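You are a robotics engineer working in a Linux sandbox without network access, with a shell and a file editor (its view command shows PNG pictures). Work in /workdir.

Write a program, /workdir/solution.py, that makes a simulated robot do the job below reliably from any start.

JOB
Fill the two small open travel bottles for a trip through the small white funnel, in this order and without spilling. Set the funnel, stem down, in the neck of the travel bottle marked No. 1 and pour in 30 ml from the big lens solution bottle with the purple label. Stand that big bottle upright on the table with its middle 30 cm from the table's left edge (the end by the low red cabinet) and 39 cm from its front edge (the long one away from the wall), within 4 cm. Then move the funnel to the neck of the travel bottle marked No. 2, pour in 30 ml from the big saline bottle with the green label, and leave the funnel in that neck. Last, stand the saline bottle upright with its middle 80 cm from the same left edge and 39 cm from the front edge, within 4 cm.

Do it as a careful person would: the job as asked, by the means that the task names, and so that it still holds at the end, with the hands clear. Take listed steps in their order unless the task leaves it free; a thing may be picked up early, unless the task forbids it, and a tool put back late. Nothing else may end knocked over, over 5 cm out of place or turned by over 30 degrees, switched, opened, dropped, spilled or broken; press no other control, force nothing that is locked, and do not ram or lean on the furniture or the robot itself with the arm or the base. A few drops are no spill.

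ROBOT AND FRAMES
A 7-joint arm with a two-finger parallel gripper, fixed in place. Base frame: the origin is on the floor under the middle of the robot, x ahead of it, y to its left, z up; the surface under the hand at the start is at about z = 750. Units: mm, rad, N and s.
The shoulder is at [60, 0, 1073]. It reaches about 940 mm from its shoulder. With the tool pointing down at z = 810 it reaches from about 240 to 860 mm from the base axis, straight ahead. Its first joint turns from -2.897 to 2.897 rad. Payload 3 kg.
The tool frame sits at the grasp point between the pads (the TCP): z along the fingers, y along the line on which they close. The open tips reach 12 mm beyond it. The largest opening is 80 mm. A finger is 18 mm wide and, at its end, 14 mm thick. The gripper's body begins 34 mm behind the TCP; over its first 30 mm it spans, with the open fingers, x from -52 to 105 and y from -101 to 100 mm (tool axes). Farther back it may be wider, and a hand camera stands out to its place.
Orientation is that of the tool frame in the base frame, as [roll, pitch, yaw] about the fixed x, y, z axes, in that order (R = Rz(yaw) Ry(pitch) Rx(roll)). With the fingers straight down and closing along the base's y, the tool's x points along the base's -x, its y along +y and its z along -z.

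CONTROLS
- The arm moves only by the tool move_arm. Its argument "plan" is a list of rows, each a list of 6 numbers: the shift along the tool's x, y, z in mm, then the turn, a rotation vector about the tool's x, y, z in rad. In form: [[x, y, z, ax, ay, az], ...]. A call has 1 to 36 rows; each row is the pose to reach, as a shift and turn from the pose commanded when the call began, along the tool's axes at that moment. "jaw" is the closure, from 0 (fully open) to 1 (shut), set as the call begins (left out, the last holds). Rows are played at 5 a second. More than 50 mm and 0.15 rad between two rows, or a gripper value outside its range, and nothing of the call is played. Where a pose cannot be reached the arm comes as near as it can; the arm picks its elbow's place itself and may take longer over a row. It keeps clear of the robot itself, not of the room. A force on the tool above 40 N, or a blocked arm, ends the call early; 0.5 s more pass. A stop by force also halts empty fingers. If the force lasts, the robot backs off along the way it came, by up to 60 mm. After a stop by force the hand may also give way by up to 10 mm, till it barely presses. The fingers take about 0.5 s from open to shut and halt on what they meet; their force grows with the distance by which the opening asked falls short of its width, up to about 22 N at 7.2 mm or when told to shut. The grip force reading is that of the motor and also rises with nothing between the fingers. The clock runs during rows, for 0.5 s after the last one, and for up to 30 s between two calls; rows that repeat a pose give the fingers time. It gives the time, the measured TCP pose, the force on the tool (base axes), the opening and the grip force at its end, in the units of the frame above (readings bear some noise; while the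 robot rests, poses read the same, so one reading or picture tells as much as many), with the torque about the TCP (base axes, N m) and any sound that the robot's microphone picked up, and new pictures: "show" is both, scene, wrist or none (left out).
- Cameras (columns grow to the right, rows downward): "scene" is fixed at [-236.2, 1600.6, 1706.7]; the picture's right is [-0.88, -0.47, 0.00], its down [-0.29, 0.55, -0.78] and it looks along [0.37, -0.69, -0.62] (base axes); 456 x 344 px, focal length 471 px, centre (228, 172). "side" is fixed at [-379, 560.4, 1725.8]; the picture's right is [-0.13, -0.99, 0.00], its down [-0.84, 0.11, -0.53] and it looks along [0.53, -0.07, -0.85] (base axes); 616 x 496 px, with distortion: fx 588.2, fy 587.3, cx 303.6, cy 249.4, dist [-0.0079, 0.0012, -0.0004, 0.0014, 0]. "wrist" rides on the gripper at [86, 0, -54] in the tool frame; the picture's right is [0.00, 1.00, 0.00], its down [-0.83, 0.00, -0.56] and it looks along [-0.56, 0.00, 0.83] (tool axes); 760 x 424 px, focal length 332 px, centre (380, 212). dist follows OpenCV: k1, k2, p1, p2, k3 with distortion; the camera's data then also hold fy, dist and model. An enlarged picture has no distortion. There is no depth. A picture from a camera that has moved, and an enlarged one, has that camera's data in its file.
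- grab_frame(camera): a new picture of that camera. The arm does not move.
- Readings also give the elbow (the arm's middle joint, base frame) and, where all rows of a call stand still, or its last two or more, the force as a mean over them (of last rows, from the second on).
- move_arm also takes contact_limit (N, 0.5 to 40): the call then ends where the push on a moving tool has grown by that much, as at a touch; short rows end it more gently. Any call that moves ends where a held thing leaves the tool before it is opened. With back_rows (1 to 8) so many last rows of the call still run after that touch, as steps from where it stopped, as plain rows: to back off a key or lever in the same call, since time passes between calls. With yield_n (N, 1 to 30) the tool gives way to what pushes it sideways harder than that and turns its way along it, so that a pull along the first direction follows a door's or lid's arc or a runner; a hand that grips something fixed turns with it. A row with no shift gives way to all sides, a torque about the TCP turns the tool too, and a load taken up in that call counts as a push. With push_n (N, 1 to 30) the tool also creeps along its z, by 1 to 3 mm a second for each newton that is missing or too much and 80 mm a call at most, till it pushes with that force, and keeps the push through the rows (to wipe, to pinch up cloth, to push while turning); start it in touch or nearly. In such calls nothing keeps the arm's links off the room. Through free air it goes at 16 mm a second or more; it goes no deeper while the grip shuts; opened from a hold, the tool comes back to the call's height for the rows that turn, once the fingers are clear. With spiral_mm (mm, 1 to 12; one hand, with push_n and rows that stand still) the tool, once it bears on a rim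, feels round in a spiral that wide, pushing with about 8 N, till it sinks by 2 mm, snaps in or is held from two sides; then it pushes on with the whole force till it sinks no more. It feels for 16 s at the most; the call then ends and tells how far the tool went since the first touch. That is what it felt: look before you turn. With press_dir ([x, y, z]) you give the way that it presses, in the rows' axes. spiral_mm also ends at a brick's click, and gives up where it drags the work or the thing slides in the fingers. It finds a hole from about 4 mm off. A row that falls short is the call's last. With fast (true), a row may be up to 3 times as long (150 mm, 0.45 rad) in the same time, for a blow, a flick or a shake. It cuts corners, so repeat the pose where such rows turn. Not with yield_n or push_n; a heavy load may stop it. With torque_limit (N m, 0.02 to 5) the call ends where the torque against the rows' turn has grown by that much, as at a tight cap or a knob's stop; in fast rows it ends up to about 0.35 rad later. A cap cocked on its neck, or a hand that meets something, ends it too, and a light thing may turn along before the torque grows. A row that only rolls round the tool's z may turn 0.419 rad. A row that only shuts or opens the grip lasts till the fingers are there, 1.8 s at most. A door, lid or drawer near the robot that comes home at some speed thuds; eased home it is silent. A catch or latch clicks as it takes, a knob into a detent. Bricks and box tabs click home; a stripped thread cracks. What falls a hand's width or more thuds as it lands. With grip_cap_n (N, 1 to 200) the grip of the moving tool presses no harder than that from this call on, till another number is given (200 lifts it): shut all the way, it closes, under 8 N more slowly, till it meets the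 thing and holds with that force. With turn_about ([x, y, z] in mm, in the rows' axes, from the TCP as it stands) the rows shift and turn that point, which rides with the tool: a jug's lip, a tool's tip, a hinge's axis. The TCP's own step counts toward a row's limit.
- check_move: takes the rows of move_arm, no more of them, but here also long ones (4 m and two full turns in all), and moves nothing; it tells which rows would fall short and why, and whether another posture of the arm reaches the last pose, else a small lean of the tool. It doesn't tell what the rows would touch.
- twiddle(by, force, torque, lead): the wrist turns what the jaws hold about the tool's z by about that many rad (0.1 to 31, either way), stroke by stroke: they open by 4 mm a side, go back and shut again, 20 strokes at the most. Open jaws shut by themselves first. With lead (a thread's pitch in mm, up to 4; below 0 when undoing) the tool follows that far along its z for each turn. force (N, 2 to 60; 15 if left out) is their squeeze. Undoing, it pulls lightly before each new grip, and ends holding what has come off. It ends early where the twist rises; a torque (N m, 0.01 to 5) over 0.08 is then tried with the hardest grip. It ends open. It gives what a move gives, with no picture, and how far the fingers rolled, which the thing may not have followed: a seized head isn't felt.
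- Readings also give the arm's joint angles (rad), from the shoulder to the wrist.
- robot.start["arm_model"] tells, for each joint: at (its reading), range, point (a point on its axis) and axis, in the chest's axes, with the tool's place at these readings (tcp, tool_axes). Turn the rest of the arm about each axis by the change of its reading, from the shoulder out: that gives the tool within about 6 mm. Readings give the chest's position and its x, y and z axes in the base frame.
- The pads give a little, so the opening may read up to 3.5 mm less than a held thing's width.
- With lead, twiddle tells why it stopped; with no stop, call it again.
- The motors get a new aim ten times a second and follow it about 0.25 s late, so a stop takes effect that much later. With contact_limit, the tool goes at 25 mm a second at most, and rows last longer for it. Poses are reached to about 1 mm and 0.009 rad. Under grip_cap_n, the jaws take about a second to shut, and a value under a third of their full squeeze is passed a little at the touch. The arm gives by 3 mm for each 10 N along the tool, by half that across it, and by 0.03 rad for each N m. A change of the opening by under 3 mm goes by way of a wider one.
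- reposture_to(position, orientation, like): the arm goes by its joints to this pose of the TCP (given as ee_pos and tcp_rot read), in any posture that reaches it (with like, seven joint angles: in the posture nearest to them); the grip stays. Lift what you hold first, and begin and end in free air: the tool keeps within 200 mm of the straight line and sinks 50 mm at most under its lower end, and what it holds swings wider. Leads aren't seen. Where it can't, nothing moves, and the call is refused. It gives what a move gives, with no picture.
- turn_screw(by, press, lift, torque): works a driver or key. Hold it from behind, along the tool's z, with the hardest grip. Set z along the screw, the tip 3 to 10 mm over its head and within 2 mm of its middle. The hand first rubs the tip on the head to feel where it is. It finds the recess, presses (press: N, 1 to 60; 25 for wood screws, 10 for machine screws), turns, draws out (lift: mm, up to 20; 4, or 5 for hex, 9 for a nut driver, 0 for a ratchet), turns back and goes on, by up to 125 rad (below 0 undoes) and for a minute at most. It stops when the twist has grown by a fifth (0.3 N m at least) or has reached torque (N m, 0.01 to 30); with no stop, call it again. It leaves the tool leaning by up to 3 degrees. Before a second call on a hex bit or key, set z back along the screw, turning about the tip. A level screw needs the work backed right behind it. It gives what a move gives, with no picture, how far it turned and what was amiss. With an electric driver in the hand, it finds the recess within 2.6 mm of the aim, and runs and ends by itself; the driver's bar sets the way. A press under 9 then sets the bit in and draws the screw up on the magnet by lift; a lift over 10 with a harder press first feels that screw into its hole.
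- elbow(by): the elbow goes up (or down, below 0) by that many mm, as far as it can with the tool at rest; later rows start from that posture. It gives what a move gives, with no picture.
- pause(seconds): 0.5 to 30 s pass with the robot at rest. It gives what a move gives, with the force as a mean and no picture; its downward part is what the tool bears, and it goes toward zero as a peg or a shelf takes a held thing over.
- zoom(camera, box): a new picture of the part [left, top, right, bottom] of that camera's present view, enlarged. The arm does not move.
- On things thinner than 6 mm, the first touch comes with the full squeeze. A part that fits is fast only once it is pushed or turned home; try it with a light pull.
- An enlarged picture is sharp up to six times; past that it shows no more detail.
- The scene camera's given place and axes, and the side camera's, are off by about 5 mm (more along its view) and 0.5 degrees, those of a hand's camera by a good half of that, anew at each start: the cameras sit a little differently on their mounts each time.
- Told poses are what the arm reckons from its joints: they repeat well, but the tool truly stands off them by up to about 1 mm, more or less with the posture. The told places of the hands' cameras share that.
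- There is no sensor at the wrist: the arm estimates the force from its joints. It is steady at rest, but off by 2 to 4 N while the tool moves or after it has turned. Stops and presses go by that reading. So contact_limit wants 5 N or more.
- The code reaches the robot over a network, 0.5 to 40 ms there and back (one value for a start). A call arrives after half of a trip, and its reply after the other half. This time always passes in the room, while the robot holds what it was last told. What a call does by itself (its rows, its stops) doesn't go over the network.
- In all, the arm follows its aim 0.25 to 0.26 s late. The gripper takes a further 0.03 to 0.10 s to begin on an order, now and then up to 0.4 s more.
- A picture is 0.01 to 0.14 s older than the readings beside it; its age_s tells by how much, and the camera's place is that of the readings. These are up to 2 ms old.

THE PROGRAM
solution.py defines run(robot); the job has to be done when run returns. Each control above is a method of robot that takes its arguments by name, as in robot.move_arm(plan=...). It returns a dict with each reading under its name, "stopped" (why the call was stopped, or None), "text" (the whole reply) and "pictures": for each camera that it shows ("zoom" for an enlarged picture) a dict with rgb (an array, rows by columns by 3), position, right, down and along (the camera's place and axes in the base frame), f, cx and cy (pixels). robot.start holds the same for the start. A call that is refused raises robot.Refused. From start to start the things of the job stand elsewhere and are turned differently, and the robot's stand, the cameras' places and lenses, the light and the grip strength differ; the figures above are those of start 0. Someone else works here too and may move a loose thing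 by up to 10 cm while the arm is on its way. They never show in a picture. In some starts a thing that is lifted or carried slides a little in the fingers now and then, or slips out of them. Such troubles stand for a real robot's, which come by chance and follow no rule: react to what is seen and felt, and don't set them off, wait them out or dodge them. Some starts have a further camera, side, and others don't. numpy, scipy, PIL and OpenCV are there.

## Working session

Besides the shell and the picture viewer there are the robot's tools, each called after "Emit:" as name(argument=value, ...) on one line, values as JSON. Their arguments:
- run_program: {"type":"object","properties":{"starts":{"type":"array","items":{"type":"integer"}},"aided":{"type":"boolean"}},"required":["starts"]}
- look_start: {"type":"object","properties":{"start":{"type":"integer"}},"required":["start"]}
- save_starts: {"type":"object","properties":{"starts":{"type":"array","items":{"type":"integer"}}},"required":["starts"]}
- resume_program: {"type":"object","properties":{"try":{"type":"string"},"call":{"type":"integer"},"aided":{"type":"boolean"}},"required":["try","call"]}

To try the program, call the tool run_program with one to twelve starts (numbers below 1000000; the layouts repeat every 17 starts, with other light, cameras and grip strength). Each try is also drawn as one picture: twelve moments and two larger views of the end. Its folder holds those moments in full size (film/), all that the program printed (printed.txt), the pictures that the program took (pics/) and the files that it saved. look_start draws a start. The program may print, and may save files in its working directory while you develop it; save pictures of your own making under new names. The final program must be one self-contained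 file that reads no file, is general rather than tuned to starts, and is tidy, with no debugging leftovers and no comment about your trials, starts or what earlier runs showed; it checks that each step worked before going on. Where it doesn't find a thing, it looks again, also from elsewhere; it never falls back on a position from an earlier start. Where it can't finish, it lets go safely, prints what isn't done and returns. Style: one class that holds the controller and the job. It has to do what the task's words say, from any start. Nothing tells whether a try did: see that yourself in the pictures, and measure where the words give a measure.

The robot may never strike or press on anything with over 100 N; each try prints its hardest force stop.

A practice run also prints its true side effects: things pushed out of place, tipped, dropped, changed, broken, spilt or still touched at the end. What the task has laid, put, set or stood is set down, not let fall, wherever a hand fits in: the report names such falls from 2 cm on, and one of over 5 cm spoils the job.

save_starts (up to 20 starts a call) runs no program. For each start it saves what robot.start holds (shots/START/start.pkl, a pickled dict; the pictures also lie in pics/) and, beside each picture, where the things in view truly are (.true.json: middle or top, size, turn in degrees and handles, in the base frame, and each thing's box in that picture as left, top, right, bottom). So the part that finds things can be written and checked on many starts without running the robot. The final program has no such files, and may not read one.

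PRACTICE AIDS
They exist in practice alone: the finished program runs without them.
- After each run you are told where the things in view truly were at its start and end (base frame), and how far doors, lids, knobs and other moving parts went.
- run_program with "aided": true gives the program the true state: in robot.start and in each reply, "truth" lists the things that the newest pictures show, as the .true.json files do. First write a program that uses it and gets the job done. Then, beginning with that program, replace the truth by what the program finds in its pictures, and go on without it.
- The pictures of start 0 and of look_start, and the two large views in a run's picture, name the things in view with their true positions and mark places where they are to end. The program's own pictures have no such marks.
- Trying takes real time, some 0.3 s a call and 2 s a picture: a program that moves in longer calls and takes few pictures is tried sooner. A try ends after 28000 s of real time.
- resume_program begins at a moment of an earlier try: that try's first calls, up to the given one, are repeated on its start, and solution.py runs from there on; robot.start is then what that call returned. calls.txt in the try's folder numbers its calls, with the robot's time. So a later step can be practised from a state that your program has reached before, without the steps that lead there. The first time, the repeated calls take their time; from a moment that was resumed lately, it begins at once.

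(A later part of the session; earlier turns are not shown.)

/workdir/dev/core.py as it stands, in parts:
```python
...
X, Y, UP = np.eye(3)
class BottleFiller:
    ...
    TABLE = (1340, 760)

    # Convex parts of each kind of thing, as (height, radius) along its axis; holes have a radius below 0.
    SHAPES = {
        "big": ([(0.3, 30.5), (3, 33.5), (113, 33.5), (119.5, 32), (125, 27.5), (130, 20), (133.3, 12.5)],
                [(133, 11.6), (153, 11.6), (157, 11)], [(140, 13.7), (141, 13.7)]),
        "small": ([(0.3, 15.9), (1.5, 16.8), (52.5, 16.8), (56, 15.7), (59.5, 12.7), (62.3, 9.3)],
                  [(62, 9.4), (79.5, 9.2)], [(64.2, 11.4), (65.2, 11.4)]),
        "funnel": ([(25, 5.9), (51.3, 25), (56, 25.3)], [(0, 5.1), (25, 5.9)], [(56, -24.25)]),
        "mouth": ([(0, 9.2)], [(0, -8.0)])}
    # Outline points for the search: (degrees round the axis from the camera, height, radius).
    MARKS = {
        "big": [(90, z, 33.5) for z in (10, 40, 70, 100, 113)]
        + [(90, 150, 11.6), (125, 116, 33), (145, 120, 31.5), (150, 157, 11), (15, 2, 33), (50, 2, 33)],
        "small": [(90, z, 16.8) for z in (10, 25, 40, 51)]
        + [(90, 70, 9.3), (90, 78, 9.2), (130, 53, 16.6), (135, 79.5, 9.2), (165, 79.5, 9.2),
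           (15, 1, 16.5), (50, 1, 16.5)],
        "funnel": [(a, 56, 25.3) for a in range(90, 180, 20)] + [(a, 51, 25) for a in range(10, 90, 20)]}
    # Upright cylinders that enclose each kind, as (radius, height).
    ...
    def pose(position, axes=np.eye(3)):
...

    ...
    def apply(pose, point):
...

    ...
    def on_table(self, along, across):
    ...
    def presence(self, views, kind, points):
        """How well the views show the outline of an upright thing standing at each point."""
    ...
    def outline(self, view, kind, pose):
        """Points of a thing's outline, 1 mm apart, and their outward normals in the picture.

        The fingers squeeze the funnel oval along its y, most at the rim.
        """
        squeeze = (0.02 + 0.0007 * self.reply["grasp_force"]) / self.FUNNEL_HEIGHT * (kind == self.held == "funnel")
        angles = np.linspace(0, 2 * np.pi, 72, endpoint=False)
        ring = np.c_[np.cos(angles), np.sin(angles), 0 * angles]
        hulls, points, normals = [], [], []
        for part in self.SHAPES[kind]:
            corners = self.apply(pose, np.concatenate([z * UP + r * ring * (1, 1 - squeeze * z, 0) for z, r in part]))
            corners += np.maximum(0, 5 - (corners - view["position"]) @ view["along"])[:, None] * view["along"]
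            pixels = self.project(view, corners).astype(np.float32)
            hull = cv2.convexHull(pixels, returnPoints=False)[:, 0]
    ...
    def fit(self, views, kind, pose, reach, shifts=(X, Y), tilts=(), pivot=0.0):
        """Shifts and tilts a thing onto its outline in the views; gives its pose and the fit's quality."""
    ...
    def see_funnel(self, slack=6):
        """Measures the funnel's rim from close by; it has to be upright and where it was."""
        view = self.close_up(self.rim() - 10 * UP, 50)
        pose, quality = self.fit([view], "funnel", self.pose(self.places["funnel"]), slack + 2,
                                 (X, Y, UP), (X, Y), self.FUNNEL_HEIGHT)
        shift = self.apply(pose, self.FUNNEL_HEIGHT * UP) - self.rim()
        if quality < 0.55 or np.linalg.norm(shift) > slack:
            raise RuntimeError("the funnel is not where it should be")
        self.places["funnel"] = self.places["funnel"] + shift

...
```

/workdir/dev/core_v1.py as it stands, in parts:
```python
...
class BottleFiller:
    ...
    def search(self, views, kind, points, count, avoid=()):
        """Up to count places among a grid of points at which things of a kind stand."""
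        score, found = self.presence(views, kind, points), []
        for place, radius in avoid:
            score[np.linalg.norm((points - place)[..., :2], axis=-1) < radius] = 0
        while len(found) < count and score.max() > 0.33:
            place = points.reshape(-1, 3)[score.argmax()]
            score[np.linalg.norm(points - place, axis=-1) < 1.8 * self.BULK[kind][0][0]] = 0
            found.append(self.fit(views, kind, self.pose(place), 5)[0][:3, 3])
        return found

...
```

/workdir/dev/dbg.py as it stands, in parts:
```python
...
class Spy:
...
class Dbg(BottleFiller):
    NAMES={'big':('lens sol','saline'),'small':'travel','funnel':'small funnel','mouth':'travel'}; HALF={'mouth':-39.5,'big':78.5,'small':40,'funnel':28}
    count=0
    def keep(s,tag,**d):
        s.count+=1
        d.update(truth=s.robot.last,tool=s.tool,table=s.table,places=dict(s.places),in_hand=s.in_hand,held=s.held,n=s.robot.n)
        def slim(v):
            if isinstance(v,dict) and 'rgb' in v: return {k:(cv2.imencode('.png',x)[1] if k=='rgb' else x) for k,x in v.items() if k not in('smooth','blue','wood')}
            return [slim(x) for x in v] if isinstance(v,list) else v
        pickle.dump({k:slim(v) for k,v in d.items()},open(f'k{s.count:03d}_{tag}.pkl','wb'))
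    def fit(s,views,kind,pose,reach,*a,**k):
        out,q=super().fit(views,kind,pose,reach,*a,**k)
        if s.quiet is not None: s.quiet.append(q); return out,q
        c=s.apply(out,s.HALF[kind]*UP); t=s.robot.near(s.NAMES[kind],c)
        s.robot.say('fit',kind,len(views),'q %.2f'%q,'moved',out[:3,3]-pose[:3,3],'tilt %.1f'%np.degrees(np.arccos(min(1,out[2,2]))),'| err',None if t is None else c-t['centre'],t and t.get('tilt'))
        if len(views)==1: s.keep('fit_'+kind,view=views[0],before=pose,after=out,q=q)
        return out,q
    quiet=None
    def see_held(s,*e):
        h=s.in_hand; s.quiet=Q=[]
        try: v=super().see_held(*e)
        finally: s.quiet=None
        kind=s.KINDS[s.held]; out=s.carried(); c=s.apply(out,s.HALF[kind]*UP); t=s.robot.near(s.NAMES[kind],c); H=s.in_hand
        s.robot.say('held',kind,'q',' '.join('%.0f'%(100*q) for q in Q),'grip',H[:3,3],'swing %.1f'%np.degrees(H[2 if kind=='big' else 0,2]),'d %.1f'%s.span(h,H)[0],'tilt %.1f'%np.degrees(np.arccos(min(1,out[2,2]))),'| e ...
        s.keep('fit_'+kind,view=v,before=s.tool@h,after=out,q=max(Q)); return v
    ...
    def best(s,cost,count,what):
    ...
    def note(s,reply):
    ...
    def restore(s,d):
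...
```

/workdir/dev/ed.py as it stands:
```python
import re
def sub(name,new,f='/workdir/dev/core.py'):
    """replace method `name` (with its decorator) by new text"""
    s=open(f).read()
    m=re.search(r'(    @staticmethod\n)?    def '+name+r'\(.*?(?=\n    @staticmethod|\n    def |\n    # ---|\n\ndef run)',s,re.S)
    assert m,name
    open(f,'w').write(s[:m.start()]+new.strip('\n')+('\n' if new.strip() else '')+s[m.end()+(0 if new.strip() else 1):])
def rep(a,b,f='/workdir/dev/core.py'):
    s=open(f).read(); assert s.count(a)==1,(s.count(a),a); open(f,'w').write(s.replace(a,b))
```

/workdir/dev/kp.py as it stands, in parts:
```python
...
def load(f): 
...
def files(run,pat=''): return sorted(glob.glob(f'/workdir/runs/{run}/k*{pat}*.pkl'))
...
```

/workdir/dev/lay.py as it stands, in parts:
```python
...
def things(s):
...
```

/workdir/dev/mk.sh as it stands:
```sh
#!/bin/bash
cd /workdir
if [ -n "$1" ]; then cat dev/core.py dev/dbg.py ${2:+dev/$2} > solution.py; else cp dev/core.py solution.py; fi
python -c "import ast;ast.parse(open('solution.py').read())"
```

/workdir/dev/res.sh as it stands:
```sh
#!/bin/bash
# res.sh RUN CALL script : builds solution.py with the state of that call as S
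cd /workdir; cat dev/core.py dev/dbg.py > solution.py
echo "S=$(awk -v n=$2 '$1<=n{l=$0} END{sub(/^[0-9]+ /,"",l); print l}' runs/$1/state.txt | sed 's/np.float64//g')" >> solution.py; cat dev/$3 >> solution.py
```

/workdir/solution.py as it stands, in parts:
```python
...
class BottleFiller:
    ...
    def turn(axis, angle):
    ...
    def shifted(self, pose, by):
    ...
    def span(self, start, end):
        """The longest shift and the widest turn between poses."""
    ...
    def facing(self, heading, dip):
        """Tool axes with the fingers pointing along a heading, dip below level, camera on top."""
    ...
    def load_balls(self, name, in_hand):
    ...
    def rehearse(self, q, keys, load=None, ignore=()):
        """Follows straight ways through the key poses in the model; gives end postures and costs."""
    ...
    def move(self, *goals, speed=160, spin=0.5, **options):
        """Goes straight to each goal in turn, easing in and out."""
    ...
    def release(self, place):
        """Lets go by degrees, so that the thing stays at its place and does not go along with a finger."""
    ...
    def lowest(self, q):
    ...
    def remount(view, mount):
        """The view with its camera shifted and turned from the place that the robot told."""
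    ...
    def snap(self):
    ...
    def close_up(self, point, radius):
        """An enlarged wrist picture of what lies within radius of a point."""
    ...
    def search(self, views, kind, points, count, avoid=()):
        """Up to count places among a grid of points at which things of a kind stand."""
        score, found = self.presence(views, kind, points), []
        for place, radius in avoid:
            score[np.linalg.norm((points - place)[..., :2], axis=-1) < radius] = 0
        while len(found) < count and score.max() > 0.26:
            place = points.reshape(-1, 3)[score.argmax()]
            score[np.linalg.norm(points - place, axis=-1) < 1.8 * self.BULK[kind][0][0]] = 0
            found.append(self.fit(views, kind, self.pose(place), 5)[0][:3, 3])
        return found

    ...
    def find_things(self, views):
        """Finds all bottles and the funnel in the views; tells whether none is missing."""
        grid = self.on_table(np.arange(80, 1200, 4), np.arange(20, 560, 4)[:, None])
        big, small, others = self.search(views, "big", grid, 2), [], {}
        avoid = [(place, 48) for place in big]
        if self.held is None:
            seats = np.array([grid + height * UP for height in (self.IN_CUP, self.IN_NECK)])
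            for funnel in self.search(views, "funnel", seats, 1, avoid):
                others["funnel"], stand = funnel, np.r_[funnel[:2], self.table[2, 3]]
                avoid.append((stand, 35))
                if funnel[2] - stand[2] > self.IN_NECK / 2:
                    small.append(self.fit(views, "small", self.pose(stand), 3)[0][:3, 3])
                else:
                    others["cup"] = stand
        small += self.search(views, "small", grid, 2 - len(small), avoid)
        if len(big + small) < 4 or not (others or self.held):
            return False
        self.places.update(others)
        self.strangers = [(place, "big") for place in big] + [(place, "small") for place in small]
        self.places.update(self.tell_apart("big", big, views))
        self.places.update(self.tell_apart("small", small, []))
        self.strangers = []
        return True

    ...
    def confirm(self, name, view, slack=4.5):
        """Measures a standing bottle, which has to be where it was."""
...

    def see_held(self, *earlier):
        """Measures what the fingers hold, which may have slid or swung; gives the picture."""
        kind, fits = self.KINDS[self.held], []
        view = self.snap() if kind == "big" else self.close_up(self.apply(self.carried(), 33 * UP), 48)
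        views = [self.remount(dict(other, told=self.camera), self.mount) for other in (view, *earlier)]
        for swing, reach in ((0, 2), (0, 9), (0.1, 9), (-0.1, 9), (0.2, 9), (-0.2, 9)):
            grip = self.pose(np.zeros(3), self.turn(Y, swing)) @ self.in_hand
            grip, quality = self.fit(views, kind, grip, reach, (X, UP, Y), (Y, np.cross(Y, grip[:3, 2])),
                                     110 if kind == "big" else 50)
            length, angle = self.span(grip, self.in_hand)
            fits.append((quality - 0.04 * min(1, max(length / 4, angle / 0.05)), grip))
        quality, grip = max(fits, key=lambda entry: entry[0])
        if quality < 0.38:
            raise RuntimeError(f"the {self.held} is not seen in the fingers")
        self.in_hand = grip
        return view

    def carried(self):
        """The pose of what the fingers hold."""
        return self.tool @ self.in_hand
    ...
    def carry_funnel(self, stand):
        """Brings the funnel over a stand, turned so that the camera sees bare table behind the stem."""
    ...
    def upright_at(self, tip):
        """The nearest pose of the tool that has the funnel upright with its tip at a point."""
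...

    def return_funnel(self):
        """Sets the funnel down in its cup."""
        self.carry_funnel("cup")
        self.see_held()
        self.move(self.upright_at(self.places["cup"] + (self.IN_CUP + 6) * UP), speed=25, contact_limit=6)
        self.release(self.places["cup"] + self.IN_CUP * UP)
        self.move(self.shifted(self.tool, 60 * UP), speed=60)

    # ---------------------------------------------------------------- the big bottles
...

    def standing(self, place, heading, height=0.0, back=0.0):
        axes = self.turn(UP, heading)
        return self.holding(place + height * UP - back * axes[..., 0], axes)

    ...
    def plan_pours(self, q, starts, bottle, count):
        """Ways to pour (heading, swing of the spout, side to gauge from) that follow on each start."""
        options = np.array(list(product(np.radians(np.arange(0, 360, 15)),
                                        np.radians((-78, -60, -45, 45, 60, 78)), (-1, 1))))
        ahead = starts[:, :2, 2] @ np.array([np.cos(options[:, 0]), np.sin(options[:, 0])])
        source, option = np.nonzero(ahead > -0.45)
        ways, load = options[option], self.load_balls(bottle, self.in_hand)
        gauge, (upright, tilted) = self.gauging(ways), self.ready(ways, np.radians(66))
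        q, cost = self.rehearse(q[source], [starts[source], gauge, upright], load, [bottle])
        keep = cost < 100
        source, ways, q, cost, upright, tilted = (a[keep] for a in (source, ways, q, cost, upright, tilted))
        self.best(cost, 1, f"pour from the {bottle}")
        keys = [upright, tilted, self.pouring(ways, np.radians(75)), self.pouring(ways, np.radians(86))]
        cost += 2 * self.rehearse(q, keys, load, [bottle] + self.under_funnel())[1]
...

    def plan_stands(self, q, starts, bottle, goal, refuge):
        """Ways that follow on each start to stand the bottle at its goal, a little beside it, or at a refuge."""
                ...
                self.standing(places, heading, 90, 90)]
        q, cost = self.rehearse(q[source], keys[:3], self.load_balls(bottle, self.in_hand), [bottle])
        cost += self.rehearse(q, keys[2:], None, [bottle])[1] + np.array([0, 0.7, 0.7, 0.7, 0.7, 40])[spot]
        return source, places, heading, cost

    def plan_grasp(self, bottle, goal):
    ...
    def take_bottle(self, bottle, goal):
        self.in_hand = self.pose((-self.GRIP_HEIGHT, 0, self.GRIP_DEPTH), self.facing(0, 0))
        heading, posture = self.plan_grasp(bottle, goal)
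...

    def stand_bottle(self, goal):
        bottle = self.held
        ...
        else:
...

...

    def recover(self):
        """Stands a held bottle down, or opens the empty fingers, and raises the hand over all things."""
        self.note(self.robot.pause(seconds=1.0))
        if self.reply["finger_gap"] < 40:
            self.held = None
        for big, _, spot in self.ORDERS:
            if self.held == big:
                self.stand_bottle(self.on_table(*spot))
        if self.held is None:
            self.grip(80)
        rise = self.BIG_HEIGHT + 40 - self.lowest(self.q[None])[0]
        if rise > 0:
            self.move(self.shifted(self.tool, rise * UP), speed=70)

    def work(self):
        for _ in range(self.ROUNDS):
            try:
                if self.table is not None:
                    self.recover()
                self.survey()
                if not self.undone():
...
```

View /tmp/t.png

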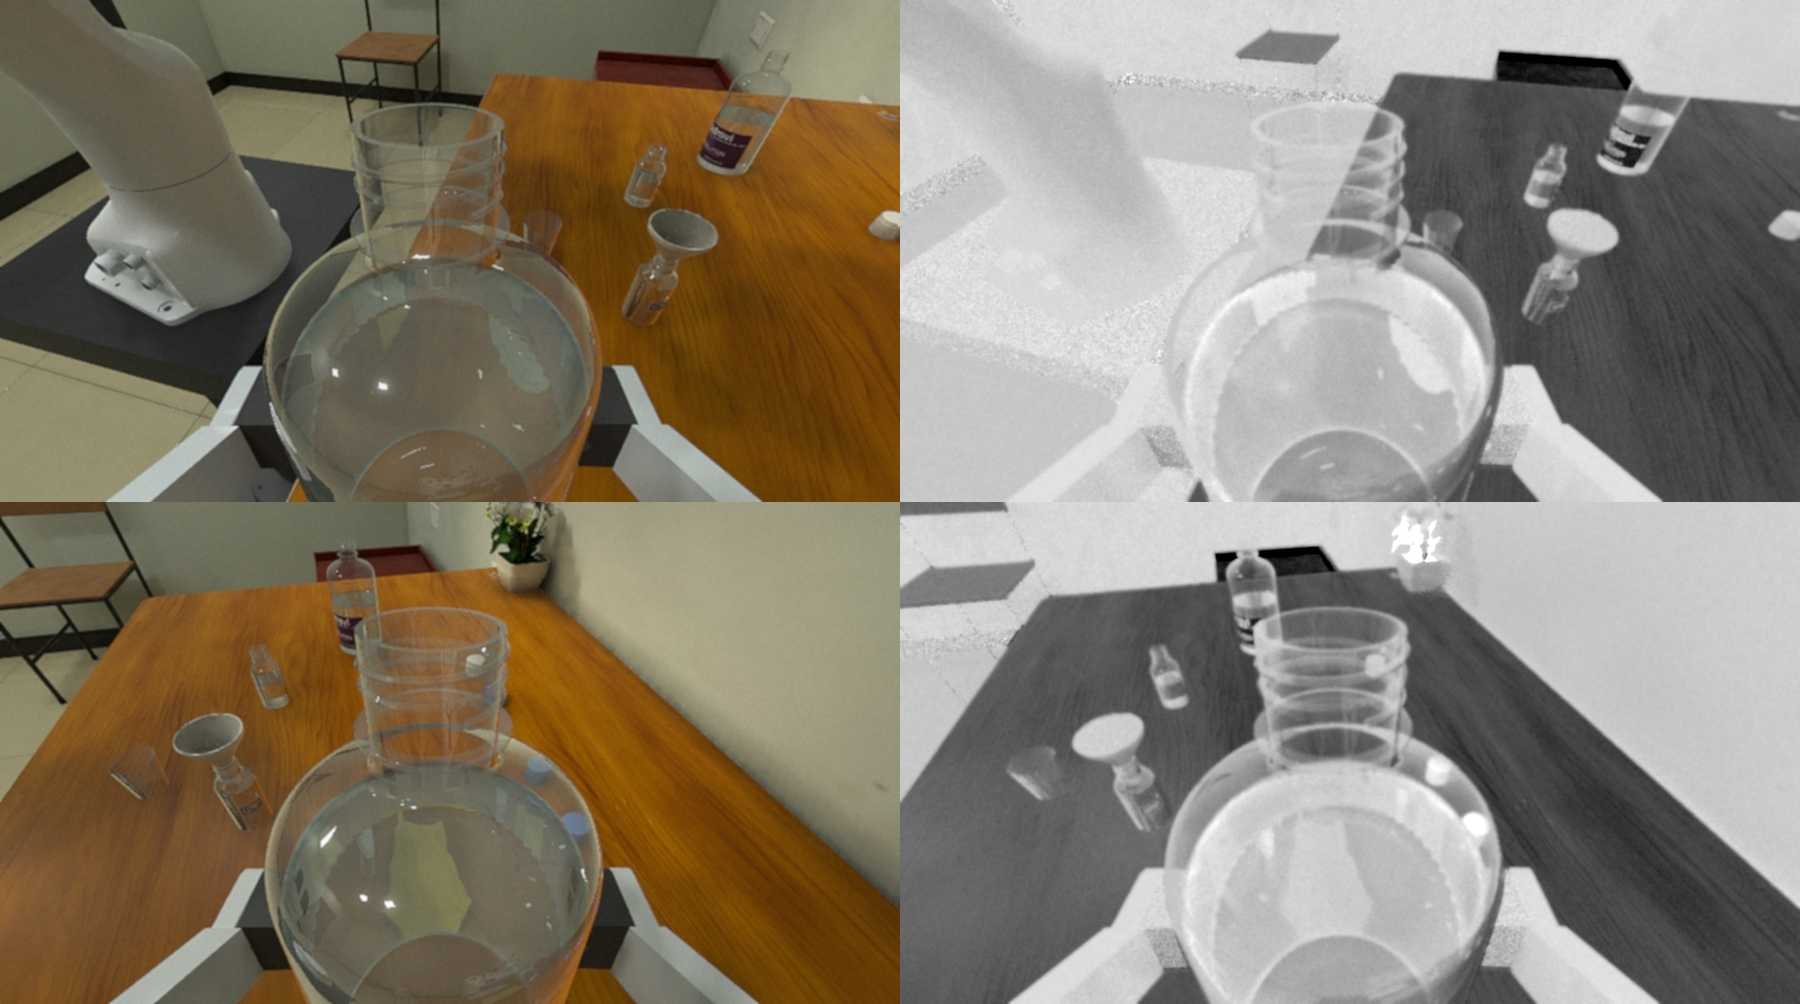

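```bash
cd /workdir/dev; cat > t_pres.py <<'E'
from kp import *
def peaks(views,kind,pts,n,rad,avoid=()):
    s=B.presence(views,kind,pts); out=[]
    for p,r in avoid: s[np.linalg.norm((pts-p)[...,:2],axis=-1)<r]=0
    for _ in range(n):
        p=pts.reshape(-1,3)[s.argmax()]; out.append((s.max(),p)); s[np.linalg.norm((pts-p)[...,:2],axis=-1)<rad]=0
    return out
def go(f):
    d=load(f); B.table=d['table']; V=d['views']; grid=B.on_table(np.arange(80,1200,4),np.arange(20,560,4)[:,None])
    uv=lambda p:'(%d,%d)'%tuple(B.apply(np.linalg.inv(B.table),p)[:2])
    b=peaks(V,'big',grid,3,61); av=[(p,48) for s,p in b[:2]]
    fu=peaks(V,'funnel',np.array([grid+h*UP for h in (4,57)]),2,47,av)
    sm=peaks(V,'small',grid,3,31,av+[(fu[0][1],35)])
    print(f.split('/')[-2][3:],d['n'],len(V),d['held'] or '','big',*['%.2f'%s for s,p in b],uv(b[2][1]),'fun',*['%.2f'%s for s,p in fu],'z%d'%(fu[0][1][2]-750),'small',*['%.2f'%s for s,p in sm],uv(sm[2][1]))
E
./py <<'E' > /tmp/a.txt &
from t_pres import *
for s in (21,26,27,28,29):
    for f in files('020_start%d'%s,'over')[:3]: go(f)
E
./py <<'E' > /tmp/b.txt
from t_pres import *
for s in (30,31,32,33,34):
    for f in files('020_start%d'%s,'over')[:(8 if s==31 else 2)]: go(f)
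E
wait; cat /tmp/a.txt /tmp/b.txt
```

```text
_start21 11 5  big 0.70 0.49 0.21 (1052,540) fun 0.59 0.26 z3 small 0.56 0.53 0.34 (1152,76)
_start21 66 6 funnel big 0.58 0.49 0.16 (80,335) fun 0.24 0.18 z3 small 0.32 0.27 0.25 (1147,231)
_start21 242 6 funnel big 0.52 0.34 0.17 (1064,556) fun 0.25 0.21 z3 small 0.47 0.45 0.29 (1076,80)
_start26 14 6  big 0.72 0.68 0.15 (1020,24) fun 0.65 0.23 z3 small 0.63 0.62 0.26 (1160,60)
_start26 113 6  big 0.68 0.56 0.19 (416,312) fun 0.59 0.29 z56 small 0.55 0.25 0.22 (912,43)
_start26 330 6  big 0.69 0.53 0.19 (992,316) fun 0.73 0.29 z56 small 0.75 0.23 0.22 (172,480)
_start27 14 6  big 0.65 0.52 0.40 (1080,552) fun 0.57 0.32 z4 small 0.56 0.43 0.35 (508,556)
_start27 232 6  big 0.62 0.52 0.40 (1076,555) fun 0.65 0.26 z57 small 0.62 0.35 0.34 (419,556)
_start28 14 6  big 0.63 0.62 0.16 (80,131) fun 0.61 0.25 z4 small 0.56 0.54 0.23 (1160,72)
_start28 71 6 funnel big 0.57 0.46 0.16 (1136,220) fun 0.25 0.18 z57 small 0.54 0.49 0.26 (1144,244)
_start28 243 6 funnel big 0.50 0.45 0.17 (1068,71) fun 0.20 0.18 z57 small 0.46 0.41 0.26 (1080,91)
_start29 11 5  big 0.63 0.58 0.30 (1088,556) fun 0.66 0.28 z3 small 0.50 0.50 0.32 (1196,64)
_start29 214 6 funnel big 0.59 0.57 0.16 (544,244) fun 0.19 0.19 z56 small 0.42 0.37 0.24 (1164,252)
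_start29 371 5 funnel big 0.62 0.51 0.23 (1032,516) fun 0.25 0.22 z3 small 0.58 0.45 0.33 (1060,104)
_start30 12 5  big 0.63 0.63 0.18 (1044,319) fun 0.53 0.25 z4 small 0.53 0.52 0.35 (1136,72)
_start30 365 6  big 0.67 0.57 0.22 (672,312) fun 0.66 0.29 z57 small 0.63 0.29 0.29 (192,364)
_start31 11 5  big 0.61 0.56 0.38 (1075,548) fun 0.66 0.26 z4 small 0.50 0.49 0.37 (499,544)
_start31 244 6  big 0.68 0.57 0.32 (1075,544) fun 0.73 0.29 z57 small 0.65 0.34 0.32 (976,507)
_start31 333 5  big 0.63 0.62 0.22 (1019,544) fun 0.68 0.27 z57 small 0.65 0.38 0.34 (1055,548)
_start31 358 5  big 0.56 0.28 0.22 (1139,32) fun 0.66 0.25 z57 small 0.67 0.36 0.32 (1156,47)
_start31 371 11  big 0.67 0.40 0.24 (991,319) fun 0.77 0.21 z57 small 0.72 0.36 0.34 (976,511)
_start31 386 6  big 0.56 0.37 0.26 (816,451) fun 0.73 0.29 z57 small 0.63 0.34 0.34 (976,507)
_start31 399 5  big 0.63 0.27 0.21 (1019,544) fun 0.68 0.28 z57 small 0.66 0.36 0.33 (1055,552)
_start31 416 5  big 0.56 0.29 0.21 (947,535) fun 0.68 0.26 z57 small 0.65 0.36 0.32 (787,528)
_start32 11 5  big 0.65 0.64 0.19 (948,544) fun 0.62 0.25 z5 small 0.58 0.55 0.28 (1192,48)
_start32 205 6 funnel big 0.60 0.48 0.17 (88,332) fun 0.19 0.19 z58 small 0.56 0.51 0.25 (1144,219)
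_start33 11 5  big 0.67 0.66 0.18 (1128,44) fun 0.62 0.25 z2 small 0.58 0.45 0.31 (1148,60)
_start33 187 6 funnel big 0.63 0.51 0.14 (1160,200) fun 0.19 0.18 z55 small 0.47 0.36 0.29 (1196,231)
_start34 14 6  big 0.71 0.67 0.17 (988,408) fun 0.53 0.24 z2 small 0.62 0.58 0.27 (1036,244)
_start34 208 6 funnel big 0.58 0.47 0.14 (988,423) fun 0.22 0.20 z2 small 0.45 0.31 0.28 (948,223)
```

```bash
cd /workdir/dev; cat > t_pres2.py <<'E'
from t_pres import *
def go(f):
    d=load(f); B.table=d['table']; V=d['views']; grid=B.on_table(np.arange(100,1130,4),np.arange(20,515,4)[:,None]); B.held=None
    uv=lambda p:'(%d,%d)'%tuple(B.apply(np.linalg.inv(B.table),p)[:2])
    def rank(kind,P): return ' '.join('%.0f/%.0f'%(100*s,100*B.fit(V,kind,B.pose(p),5)[1]) for s,p in P)
    b=peaks(V,'big',grid,3,61); av=[(p,48) for s,p in b[:2]]
    fu=peaks(V,'funnel',np.array([grid+h*UP for h in (4,57)]),2,47,av)
    sm=peaks(V,'small',grid,4,31,av+[(fu[0][1],35)]*(not d['held']))
    print(f.split('/')[-2][9:],d['n'],len(V),(d['held'] or '')[:1],'big',rank('big',b),'fun',rank('funnel',fu),'z%d'%(fu[0][1][2]-750),'small',rank('small',sm),uv(sm[2][1]))
E
./py <<'E'
from ed import *
rep('''        "funnel": ([(25, 5.9), (51.3, 25), (56, 25.3)], [(0, 5.1), (25, 5.9)], [(56, -24.25)]),
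        "mouth": ([(0, 9.2)], [(0, -8.0)])}
''','''        "funnel": ([(25, 5.9), (51.3, 25), (56, 25.3)], [(0, 5.1), (25, 5.9)]),
        "mouth": ([(0, 9.2)], [(0, -8.0)])}
    SHAPES["near funnel"] = SHAPES["funnel"] + ([(56, -24.25)],)
''')
rep('''(kind == self.held == "funnel")''','''(self.held == "funnel") * (kind == "near funnel")''')
rep('''        squeeze = (0.02 + 0.0007 * self.reply["grasp_force"]) / self.FUNNEL_HEIGHT * (self.held == "funnel") * (kind == "near funnel")
''','''        held = kind == "near funnel" and self.held == "funnel"
        squeeze = held * (0.02 + 0.0007 * self.reply["grasp_force"]) / self.FUNNEL_HEIGHT
''')
rep('''self.fit([view], "funnel", self.pose(self.places["funnel"]), slack + 2,''','''self.fit([view], "near funnel", self.pose(self.places["funnel"]), slack + 2,''')
E
./py <<'E' > /tmp/a.txt &
from t_pres2 import *
for s in (21,26,27,28,29):
    for f in files('020_start%d'%s,'over')[:3]: go(f)
E
./py <<'E' > /tmp/b.txt
from t_pres2 import *
for s in (30,31,32,33,34):
    for f in files('020_start%d'%s,'over')[:(8 if s==31 else 3)]: go(f)
E
wait; cat /tmp/a.txt /tmp/b.txt
```

```text
21 11 5  big 70/70 49/58 17/33 fun 59/72 24/26 z3 small 56/51 53/55 23/33 22/17 (1127,80)
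21 66 6 f big 58/60 49/52 14/13 fun 24/28 18/29 z3 small 49/43 32/40 20/15 20/21 (900,507)
21 242 6 f big 52/52 34/50 16/13 fun 21/23 18/22 z3 small 47/45 45/44 29/28 27/28 (1076,80)
26 14 6  big 72/74 68/68 15/18 fun 65/75 23/22 z3 small 63/60 62/57 22/16 21/18 (235,344)
26 113 6  big 68/66 56/58 19/12 fun 59/68 23/23 z56 small 55/52 25/26 22/24 22/23 (912,43)
26 330 6  big 69/76 53/55 19/19 fun 73/75 24/23 z56 small 75/67 23/19 22/25 20/23 (172,480)
27 14 6  big 65/59 52/62 23/18 fun 57/76 32/35 z4 small 56/56 43/43 26/21 24/26 (952,491)
27 232 6  big 62/67 52/63 23/19 fun 65/78 26/33 z57 small 62/54 28/28 24/26 23/20 (1128,88)
28 14 6  big 63/76 62/72 15/12 fun 61/78 25/22 z4 small 56/56 54/57 23/22 20/21 (836,255)
28 71 6 f big 57/61 46/59 15/20 fun 18/21 18/20 z4 small 54/50 49/51 25/26 22/21 (204,364)
28 243 6 f big 50/52 45/52 17/22 fun 17/18 16/15 z4 small 46/46 41/39 26/26 25/31 (1080,91)
29 11 5  big 63/67 58/65 17/18 fun 66/81 28/38 z3 small 50/50 50/54 26/19 25/24 (1064,504)
29 214 6 f big 59/57 57/64 16/14 fun 19/29 18/18 z56 small 42/38 37/39 22/21 21/25 (324,264)
29 371 5 f big 62/64 51/48 23/40 fun 25/35 22/23 z3 small 58/54 45/48 33/37 33/49 (1060,104)
30 12 5  big 63/65 63/61 18/14 fun 53/79 24/29 z4 small 53/55 52/50 34/28 32/48 (816,240)
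30 365 6  big 67/73 57/56 22/18 fun 66/68 23/25 z57 small 63/54 29/25 29/22 22/24 (192,364)
30 419 6  big 68/72 56/56 21/18 fun 66/67 23/23 z57 small 62/55 30/23 26/23 25/16 (196,368)
31 11 5  big 61/60 56/59 18/23 fun 66/78 24/28 z4 small 50/50 49/55 24/19 24/27 (1075,508)
31 244 6  big 68/77 57/59 20/14 fun 73/82 29/24 z57 small 65/57 32/46 25/17 25/21 (947,476)
31 333 5  big 63/72 62/70 17/14 fun 68/83 25/33 z57 small 65/62 33/24 27/26 26/29 (947,488)
31 358 5  big 56/68 20/33 20/16 fun 66/88 24/27 z57 small 67/62 25/17 24/18 23/21 (815,487)
31 371 11  big 67/67 24/16 21/16 fun 77/83 21/25 z57 small 72/59 34/42 26/16 24/19 (791,420)
31 386 6  big 56/60 26/32 22/27 fun 73/83 29/30 z57 small 63/57 34/50 25/25 25/26 (223,367)
31 399 5  big 63/74 27/31 17/14 fun 68/82 23/25 z57 small 66/62 29/18 26/44 25/30 (983,503)
31 416 5  big 56/68 18/20 18/21 fun 68/90 23/28 z57 small 65/60 24/13 24/18 23/18 (243,439)
32 11 5  big 65/81 64/70 19/35 fun 62/81 22/25 z5 small 58/58 55/66 22/19 21/25 (168,316)
32 205 6 f big 60/58 48/60 16/14 fun 19/29 18/20 z58 small 56/59 51/50 24/22 19/16 (548,287)
32 374 6 f big 49/57 33/50 19/17 fun 20/19 17/15 z5 small 54/54 50/49 25/26 25/27 (864,400)
33 11 5  big 67/71 66/69 18/33 fun 62/77 24/26 z2 small 58/60 45/50 29/28 22/21 (972,232)
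33 187 6 f big 63/59 51/57 13/13 fun 18/20 17/29 z2 small 47/43 36/45 20/20 20/17 (332,284)
33 355 6 f big 59/51 48/49 18/14 fun 19/19 17/13 z2 small 52/48 47/43 28/28 24/20 (1076,72)
34 14 6  big 71/65 67/69 17/11 fun 53/67 24/36 z2 small 62/52 58/52 27/21 20/14 (1036,244)
34 208 6 f big 58/52 47/54 14/12 fun 22/22 20/23 z2 small 45/42 45/45 28/20 20/17 (948,223)
34 315 6 f big 61/53 50/50 18/16 fun 17/19 17/19 z2 small 54/49 47/45 27/26 25/27 (1080,72)
```

```bash
cd /workdir/dev; ./py <<'E'
from ed import *
rep("score.max() > 0.26","score.max() > 0.3")
rep("np.arange(80, 1200, 4), np.arange(20, 560, 4)[:, None]","np.arange(100, 1130, 4), np.arange(20, 515, 4)[:, None]")
sub('see_held','''
    def see_held(self, *earlier):
        """Measures what the fingers hold, which may have slid or swung; gives the picture."""
        big, fits = self.held != "funnel", []
        kind, pivot, least_gap = ("big", 110, 60) if big else ("near funnel", 50, 40)
        view = self.snap() if big else self.close_up(self.apply(self.carried(), 33 * UP), 48)
        views = [self.remount(dict(other, told=self.camera), self.mount) for other in (view, *earlier)]
        guesses = [(0, 0, 2)] + [(swing, 0, 9) for swing in (0, 0.1, -0.1, 0.2, -0.2)] + big * [(0, 18, 9), (0, 36, 9)]
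        for swing, slide, reach in guesses:
            grip = self.pose(np.zeros(3), self.turn(Y, swing)) @ self.in_hand @ self.pose(-slide * UP)
            grip, quality = self.fit(views, kind, grip, reach, (X, UP, Y), (Y, np.cross(Y, grip[:3, 2])), pivot)
            length, angle = self.span(grip, self.in_hand)
            fits.append((quality - 0.04 * min(1, max(length / 4, angle / 0.05)), grip))
        quality, grip = max(fits, key=lambda entry: entry[0])
        if quality < 0.4 or self.reply["finger_gap"] < least_gap:
            raise RuntimeError(f"the {self.held} is not seen in the fingers")
        self.in_hand = grip
        return view
''')
sub('return_funnel','''
    def return_funnel(self):
        """Sets the funnel down in its cup."""
        self.carry_funnel("cup")
        self.move(self.upright_at(self.places["cup"] + (self.IN_CUP + 6) * UP), speed=25, contact_limit=6)
        self.release(self.places["cup"] + self.IN_CUP * UP)
        self.move(self.shifted(self.tool, 60 * UP), speed=60)
''')
rep('''        q, cost = self.rehearse(q[source], [starts[source], gauge, upright], load, [bottle])
''','''        q, cost = self.rehearse(q[source], [starts[source], gauge, upright], load, [bottle])
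        for beyond in (0, 280):  # The level shows best with wood behind it.
            spot = self.apply(np.linalg.inv(self.table) @ gauge @ self.in_hand, beyond * X)[:, :2]
            cost += 1.5 * np.clip(1 - np.minimum(spot, self.TABLE - spot).min(1) / 130, 0, 1)
''')
rep('''        q, cost = self.rehearse(q[source], keys[:3], self.load_balls(bottle, self.in_hand), [bottle])
        cost += self.rehearse(q, keys[2:], None, [bottle])[1] + np.array([0, 0.7, 0.7, 0.7, 0.7, 40])[spot]
        return source, places, heading, cost
''','''        ends, cost = self.rehearse(q[source], keys[:3], self.load_balls(bottle, self.in_hand), [bottle])
        cost += self.rehearse(ends, keys[2:], None, [bottle])[1] + 0.05 * np.abs(ends - q[source]).sum(1)
        return source, places, heading, cost + np.array([0, 0.7, 0.7, 0.7, 0.7, 40])[spot]
''')
rep('''    def standing(self, place, heading, height=0.0, back=0.0):''','''    def side_grip(self, height):
        """A big bottle's pose in level fingers that hold it at a height."""
        return self.pose((-height, 0, self.GRIP_DEPTH), self.facing(0, 0))

    def standing(self, place, heading, height=0.0, back=0.0):''')
rep('''self.in_hand = self.pose((-self.GRIP_HEIGHT, 0, self.GRIP_DEPTH), self.facing(0, 0))''','''self.in_hand = self.side_grip(self.GRIP_HEIGHT)''')
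sub('stand_bottle','''
    def choose_stand(self, goal):
        """The place and heading at which to stand the held bottle."""
        _, places, headings, cost = self.plan_stands(self.q[None], self.tool[None], self.held, goal, self.taken_from)
        choice = self.best(cost, 1, f"stand the {self.held} down")[0]
        return places[choice], headings[choice]

    def leave_bottle(self, place, heading):
        self.release(place)
        self.move(self.shifted(self.tool, 3 * UP - 45 * self.tool[:3, 2]), speed=50)
        self.move(self.standing(place, heading, 90, 90), speed=100)

    def stand_bottle(self, goal):
        bottle, (place, heading) = self.held, self.choose_stand(goal)
        for height in (self.CARRY, 16):
            self.move(self.standing(place, heading, height), speed=110, spin=0.4)
            self.see_held()
        for _ in range(3):
            self.move(self.standing(place, heading, -2), speed=10, contact_limit=6)
            self.see_held()
            if self.carried()[2, 3] < place[2] + 2.5:
                break
        else:
            raise RuntimeError(f"the {bottle} does not come down on the table")
        self.leave_bottle(place, heading)
        self.confirm(bottle, self.snap(), 8)

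    def stand_by_feel(self):
        """Stands a bottle that has slid out of sight, maybe down to its neck, on the table close by."""
        self.in_hand = self.side_grip(self.BIG_HEIGHT)
        below = self.apply(np.linalg.inv(self.table), self.tool[:3, 3])[:2]
        place, heading = self.choose_stand(self.on_table(*np.clip(below, 110, (1100, 480))))
        self.move(*(self.standing(place, heading, height) for height in (self.CARRY, 5)), speed=60, spin=0.3)
        for _ in range(6):
            height = self.tool[2, 3]
            self.move(self.standing(place, heading, 78 - self.BIG_HEIGHT), speed=12, contact_limit=6)
            if self.tool[2, 3] > height - 2:
                break
        self.leave_bottle(place, heading)
''')
sub('recover','''
    def recover(self):
        """Sets down a bottle or a badly held funnel, opens empty fingers and raises the hand over all things."""
        self.note(self.robot.pause(seconds=1.0))
        if self.reply["finger_gap"] < 4:
            self.held = None
        try:
            if self.held:
                self.see_held()
        except RuntimeError:
            (self.return_funnel if self.held == "funnel" else self.stand_by_feel)()
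        for big, _, spot in self.ORDERS:
            if self.held == big:
                self.stand_bottle(self.on_table(*spot))
        if self.held is None:
            self.grip(80)
        rise = self.BIG_HEIGHT + 40 - self.lowest(self.q[None])[0]
        if rise > 0:
            self.move(self.shifted(self.tool, rise * UP), speed=70)
''')
rep("NAMES={'big':('lens sol','saline'),'small':'travel','funnel':'small funnel','mouth':'travel'}; HALF={'mouth':-39.5,","NAMES={'big':('lens sol','saline'),'small':'travel','funnel':'small funnel','near funnel':'small funnel','mouth':'travel'}; HALF={'near funnel':28,'mouth':-39.5,",'/workdir/dev/dbg.py')
rep("s.keep('fit_'+kind,view=views[0]","s.keep('fit_'+kind.split()[-1],view=views[0]",'/workdir/dev/dbg.py')
E
cat > x_feel.py <<'E'

def run(robot):
    spy=Spy(robot); s=spy.owner=Dbg(spy).restore(S)
    s.work(); print('filled',np.array(list(s.filled.values())))
E
./res.sh 020_start31 345 x_feel.py; grep -n "^S=" ../solution.py | cut -c1-900
```

```text
1393:S={'mount': [3.198416055479135, 0.12868733648786895, 0.642272859512699, -7.619015103079262e-05, 0.0020620241532924226, 0.0013828936472508346], 'table': [[0.001307422395367381, 0.9999991453229747, 0.0, 264.93567102948447], [-0.9999991453229747, 0.0013074223953673794, 0.0, 653.0186502613086], [0.0, 0.0, 0.9999999999999998, 750.0890605541326], [0.0, 0.0, 0.0, 1.0]], 'edges_seen': True, 'places': {'cup': [409.2105899739416, 100.98328100471797, 750.0890605541326], 'travel bottle No. 1': [529.8030848049945, 228.05485149333188, 750.0890605541326], 'travel bottle No. 2': [517.437877382632, 32.727880223802444, 750.0890605541326], 'lens solution bottle': [656.4417757045079, 352.9954735299806, 750.0890605541326], 'funnel': [516.6166835683543, 32.75237276177776, 807.0890605541326]},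 'full': {'lens solution bottle': 289.46291749764, 'saline bottle': 348.4548524892029}, 'filled': {'travel bottle 
```

Emit:
resume_program(try="020_start31", call=345, aided=true)

```text
start 31: the program ran to its end; ended at 798 s after 63 calls; force stops 0; side effects: none; picture: runs/021_start31/film.png
truly, at the start (base frame, mm): small funnel middle [410.0, 100.0, 782.0], turned -90.0 degrees; travel bottle middle [530.0, 227.0, 790.0], turned -160.0 degrees; lens solution bottle middle [491.0, 320.0, 828.0], turned -90.0 degrees; table top [715.0, 180.0, 750.0], turned -90.0 degrees; travel bottle middle [517.0, 32.0, 790.0], turned 32.0 degrees; saline bottle middle [466.0, -85.0, 828.0], turned -5.0 degrees
truly, at the end (base frame, mm): small funnel middle [517.0, 32.0, 833.0], turned -178.0 degrees; travel bottle middle [530.0, 227.0, 790.0], turned -160.0 degrees; lens solution bottle middle [657.0, 352.0, 828.0], turned -74.0 degrees; table top [715.0, 180.0, 750.0], turned -90.0 degrees; travel bottle middle [517.0, 32.0, 790.0], turned 32.0 degrees; saline bottle middle [657.0, -146.0, 828.0], turned -68.0 degrees; dosing cup middle [410.0, 100.0, 771.0], turned -90.0 degrees; travel bottle cap middle [811.0, 10.0, 761.0], turned -90.0 degrees; lens solution bottle flip lid middle [811.0, 150.0, 771.0], turned to -0.0 degrees (shut 0.0, open 150.0); travel bottle cap middle [811.0, -70.0, 761.0], turned -90.0 degrees; lens solution bottle cap middle [811.0, 150.0, 759.0], turned -90.0 degrees; saline bottle flip lid middle [811.0, 230.0, 771.0], turned to -0.0 degrees (shut 0.0, open 150.0); saline bottle cap middle [811.0, 230.0, 759.0], turned -90.0 degrees
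truly, parts that move: lens solution bottle flip lid turns from 0 (shut) to 150 (open) degrees: -0 at the start, -0 to -0 on the way, -0 at the end; saline bottle flip lid turns from 0 (shut) to 150 (open) degrees: -0 at the start, -0 to -0 on the way, -0 at the end
filled [30.  29.2]
```

```bash
cd /workdir; grep -vE "fit funnel|fit small|Traceback|File|\^\^|digit|purple" runs/021_start31/log.txt | cut -c1-175 | head -50
```

```text
[3 686s] best stand the saline bottle down 120 feasible 53 min 0.02
[6 695s] STOP move_arm stopped in row 6: the force on the tool changed by as much as was asked; the commanded pose now lies on the row's line, as far along as the tool got [0.
[7 697s] grip 0 21.8 5.1 at [ 655.7 -156.   913.8] [-0.5, -0.8, -4.9]
[8 698s] grip 25.8 25.9 0.0 at [ 655.5 -155.4  913.4] [0.7, -0.8, -1.7]
[9 700s] grip 80 79.9 0.0 at [ 655.5 -155.5  913.4] [0.8, -0.8, -1.2]
[12 707s] grip 80 79.9 0.1 at [ 647.6 -245.5  997.2] [1.2, -0.6, -4.5]
[15 712s]   truth saline bottle [ 656. -156.  828.] yaw -70.0 tilt 0
[23 727s] fit big 5 q 0.76 moved [ 1.5 -0.6  0. ] tilt 0.0 | err [-0.6  1.   0.6] 0
[23 727s] fit big 5 q 0.71 moved [-1.5 -0.6  0. ] tilt 0.0 | err [-1.1  0.9  0.6] 0
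[23 727s] FOUND True {'cupp': [552.0, 144.0, 0.0], 'trav1': [425.0, 263.0, 0.0], 'trav2': [620.0, 250.0, 0.0], 'lense': [301.0, 391.0, 0.0], 'funnl': [621.0, 251.0, 57.0], 'sa
[23 727s] best grasp the saline bottle 116 feasible 49 min 0.41
[23 727s] best pour from the saline bottle 448 feasible 448 min 0.04
[23 727s] best pour from the saline bottle 448 feasible 413 min 0.09
[23 727s] best stand the saline bottle at its place 1026 feasible 320 min 1.40
[27 739s]   truth kitchen scale [ 626. -605.  759.] yaw -90.0 tilt 0
[27 739s] fit big 1 q 0.78 moved [ 0.3 -1.   0. ] tilt 0.0 | err [-0.3 -0.   0.6] 0
[29 742s] fit big 1 q 0.66 moved [-0.1 -0.2  0. ] tilt 0.0 | err [-0.4 -0.2  0.6] 0
[31 744s] fit big 1 q 0.88 moved [ 0. -0.  0.] tilt 0.0 | err [-0.3 -0.2  0.6] 0
[32 746s] grip 0 66.7 24.4 at [ 654.1 -161.4  837.6] [1.0, -1.7, -2.9]
[34 750s] held big q 78 78 73 74 65 63 56 34 grip [-87.8   1.5   6.4] swing -0.5 d 1.6 tilt 0.4 | err [ 0.2 -0.  -0.4] 0
[34 750s] best pour from the saline bottle 50 feasible 50 min 0.04
[34 750s] best pour from the saline bottle 50 feasible 49 min 0.08
[37 754s] held big q 87 86 70 87 70 78 53 39 grip [-87.9   1.    5.3] swing 0.0 d 1.2 tilt 10.1 | err [-0.1  0.1  0.4] 10
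[37 754s] level 95.34 q 0.80 -> 319.3
[38 754s] level 35.88 q 0.36 -> 29.1
[38 754s] FILL 29.2 given 29.2
[38 754s] best stand the saline bottle down 120 feasible 52 min 0.90
[40 756s] held big q 80 80 79 79 70 62 54 36 grip [-87.9   1.3   6. ] swing -0.3 d 0.7 tilt 0.4 | err [0.6 0.6 0.3] 0
[42 759s] held big q 84 85 73 85 70 64 50 51 grip [-87.9   1.2   4.9] swing 0.4 d 1.1 tilt 1.0 | err [ 0.3 -0.2 -0.3] 0
[43 763s] STOP move_arm stopped in row 16: the force on the tool changed by as much as was asked; the commanded pose now lies on the row's line, as far along as the tool got [
[44 763s] held big q 85 85 72 85 71 62 49 39 grip [-87.8   1.1   5.8] swing -0.1 d 0.9 tilt 0.5 | err [ 0.7 -0.2 -0.2] 0
[45 765s] grip 0 67.0 5.4 at [ 654.8 -151.5  837.8] [-0.5, -0.4, -0.9]
[46 767s] grip 71.0 70.8 0.1 at [ 654.8 -151.5  837.8] [-1.0, -1.2, -0.8]
[47 768s] grip 80 79.9 0.0 at [ 654.8 -151.5  837.8] [-1.3, -1.3, -1.4]
[50 773s] fit big 1 q 0.77 moved [1.2 0.9 0. ] tilt 0.0 | err [0.1 0.4 0.6] 0
[52 776s] grip 80 79.9 0.1 at [ 626.  -237.2  927.8] [-0.3, 0.1, -1.5]
[63 798s] fit big 5 q 0.76 moved [-1.  -2.4  0. ] tilt 0.0 | err [0.  1.1 0.6] 0
[63 798s] fit big 5 q 0.77 moved [-0.8 -0.7  0. ] tilt 0.0 | err [-0.5  0.9  0.6] 0
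[63 798s] FOUND True {'cupp': [552.0, 144.0, 0.0], 'trav1': [425.0, 264.0, 0.0], 'trav2': [619.0, 251.0, 0.0], 'lense': [301.0, 391.0, 0.0], 'funnl': [621.0, 251.0, 57.0], 'sa
```

```bash
cd /workdir/dev; ./py <<'E'
from ed import *
rep("self.in_hand = self.side_grip(self.BIG_HEIGHT)\n","self.in_hand = self.side_grip(self.BIG_HEIGHT + 10)\n")
rep("self.standing(place, heading, 78 - self.BIG_HEIGHT), speed=12","self.standing(place, heading, -90), speed=12")
E
./mk.sh d
cat > rep.sh <<'E'
#!/bin/bash
# short report of a run's logs
cd /workdir/runs; for d in $(ls -d $1_start* | sort -t t -k3 -n); do
echo "== $d $(tail -1 $d/log.txt) enter $(grep ENTER $d/log.txt | awk '{printf substr($4,1,1)}') fills $(grep FILL $d/log.txt | awk '{printf $4" "}') slides $(grep ' held ' $d/log.txt | sed 's/.* d \([0-9.]*\) .*/\1/' | awk '$1>3{printf $1" "}')"
grep -B0 -E "^[A-Za-z.]*(Error|Refused)" $d/log.txt | cut -c1-140 | uniq -c; done
E
chmod +x rep.sh
```

```text
(no output)
```

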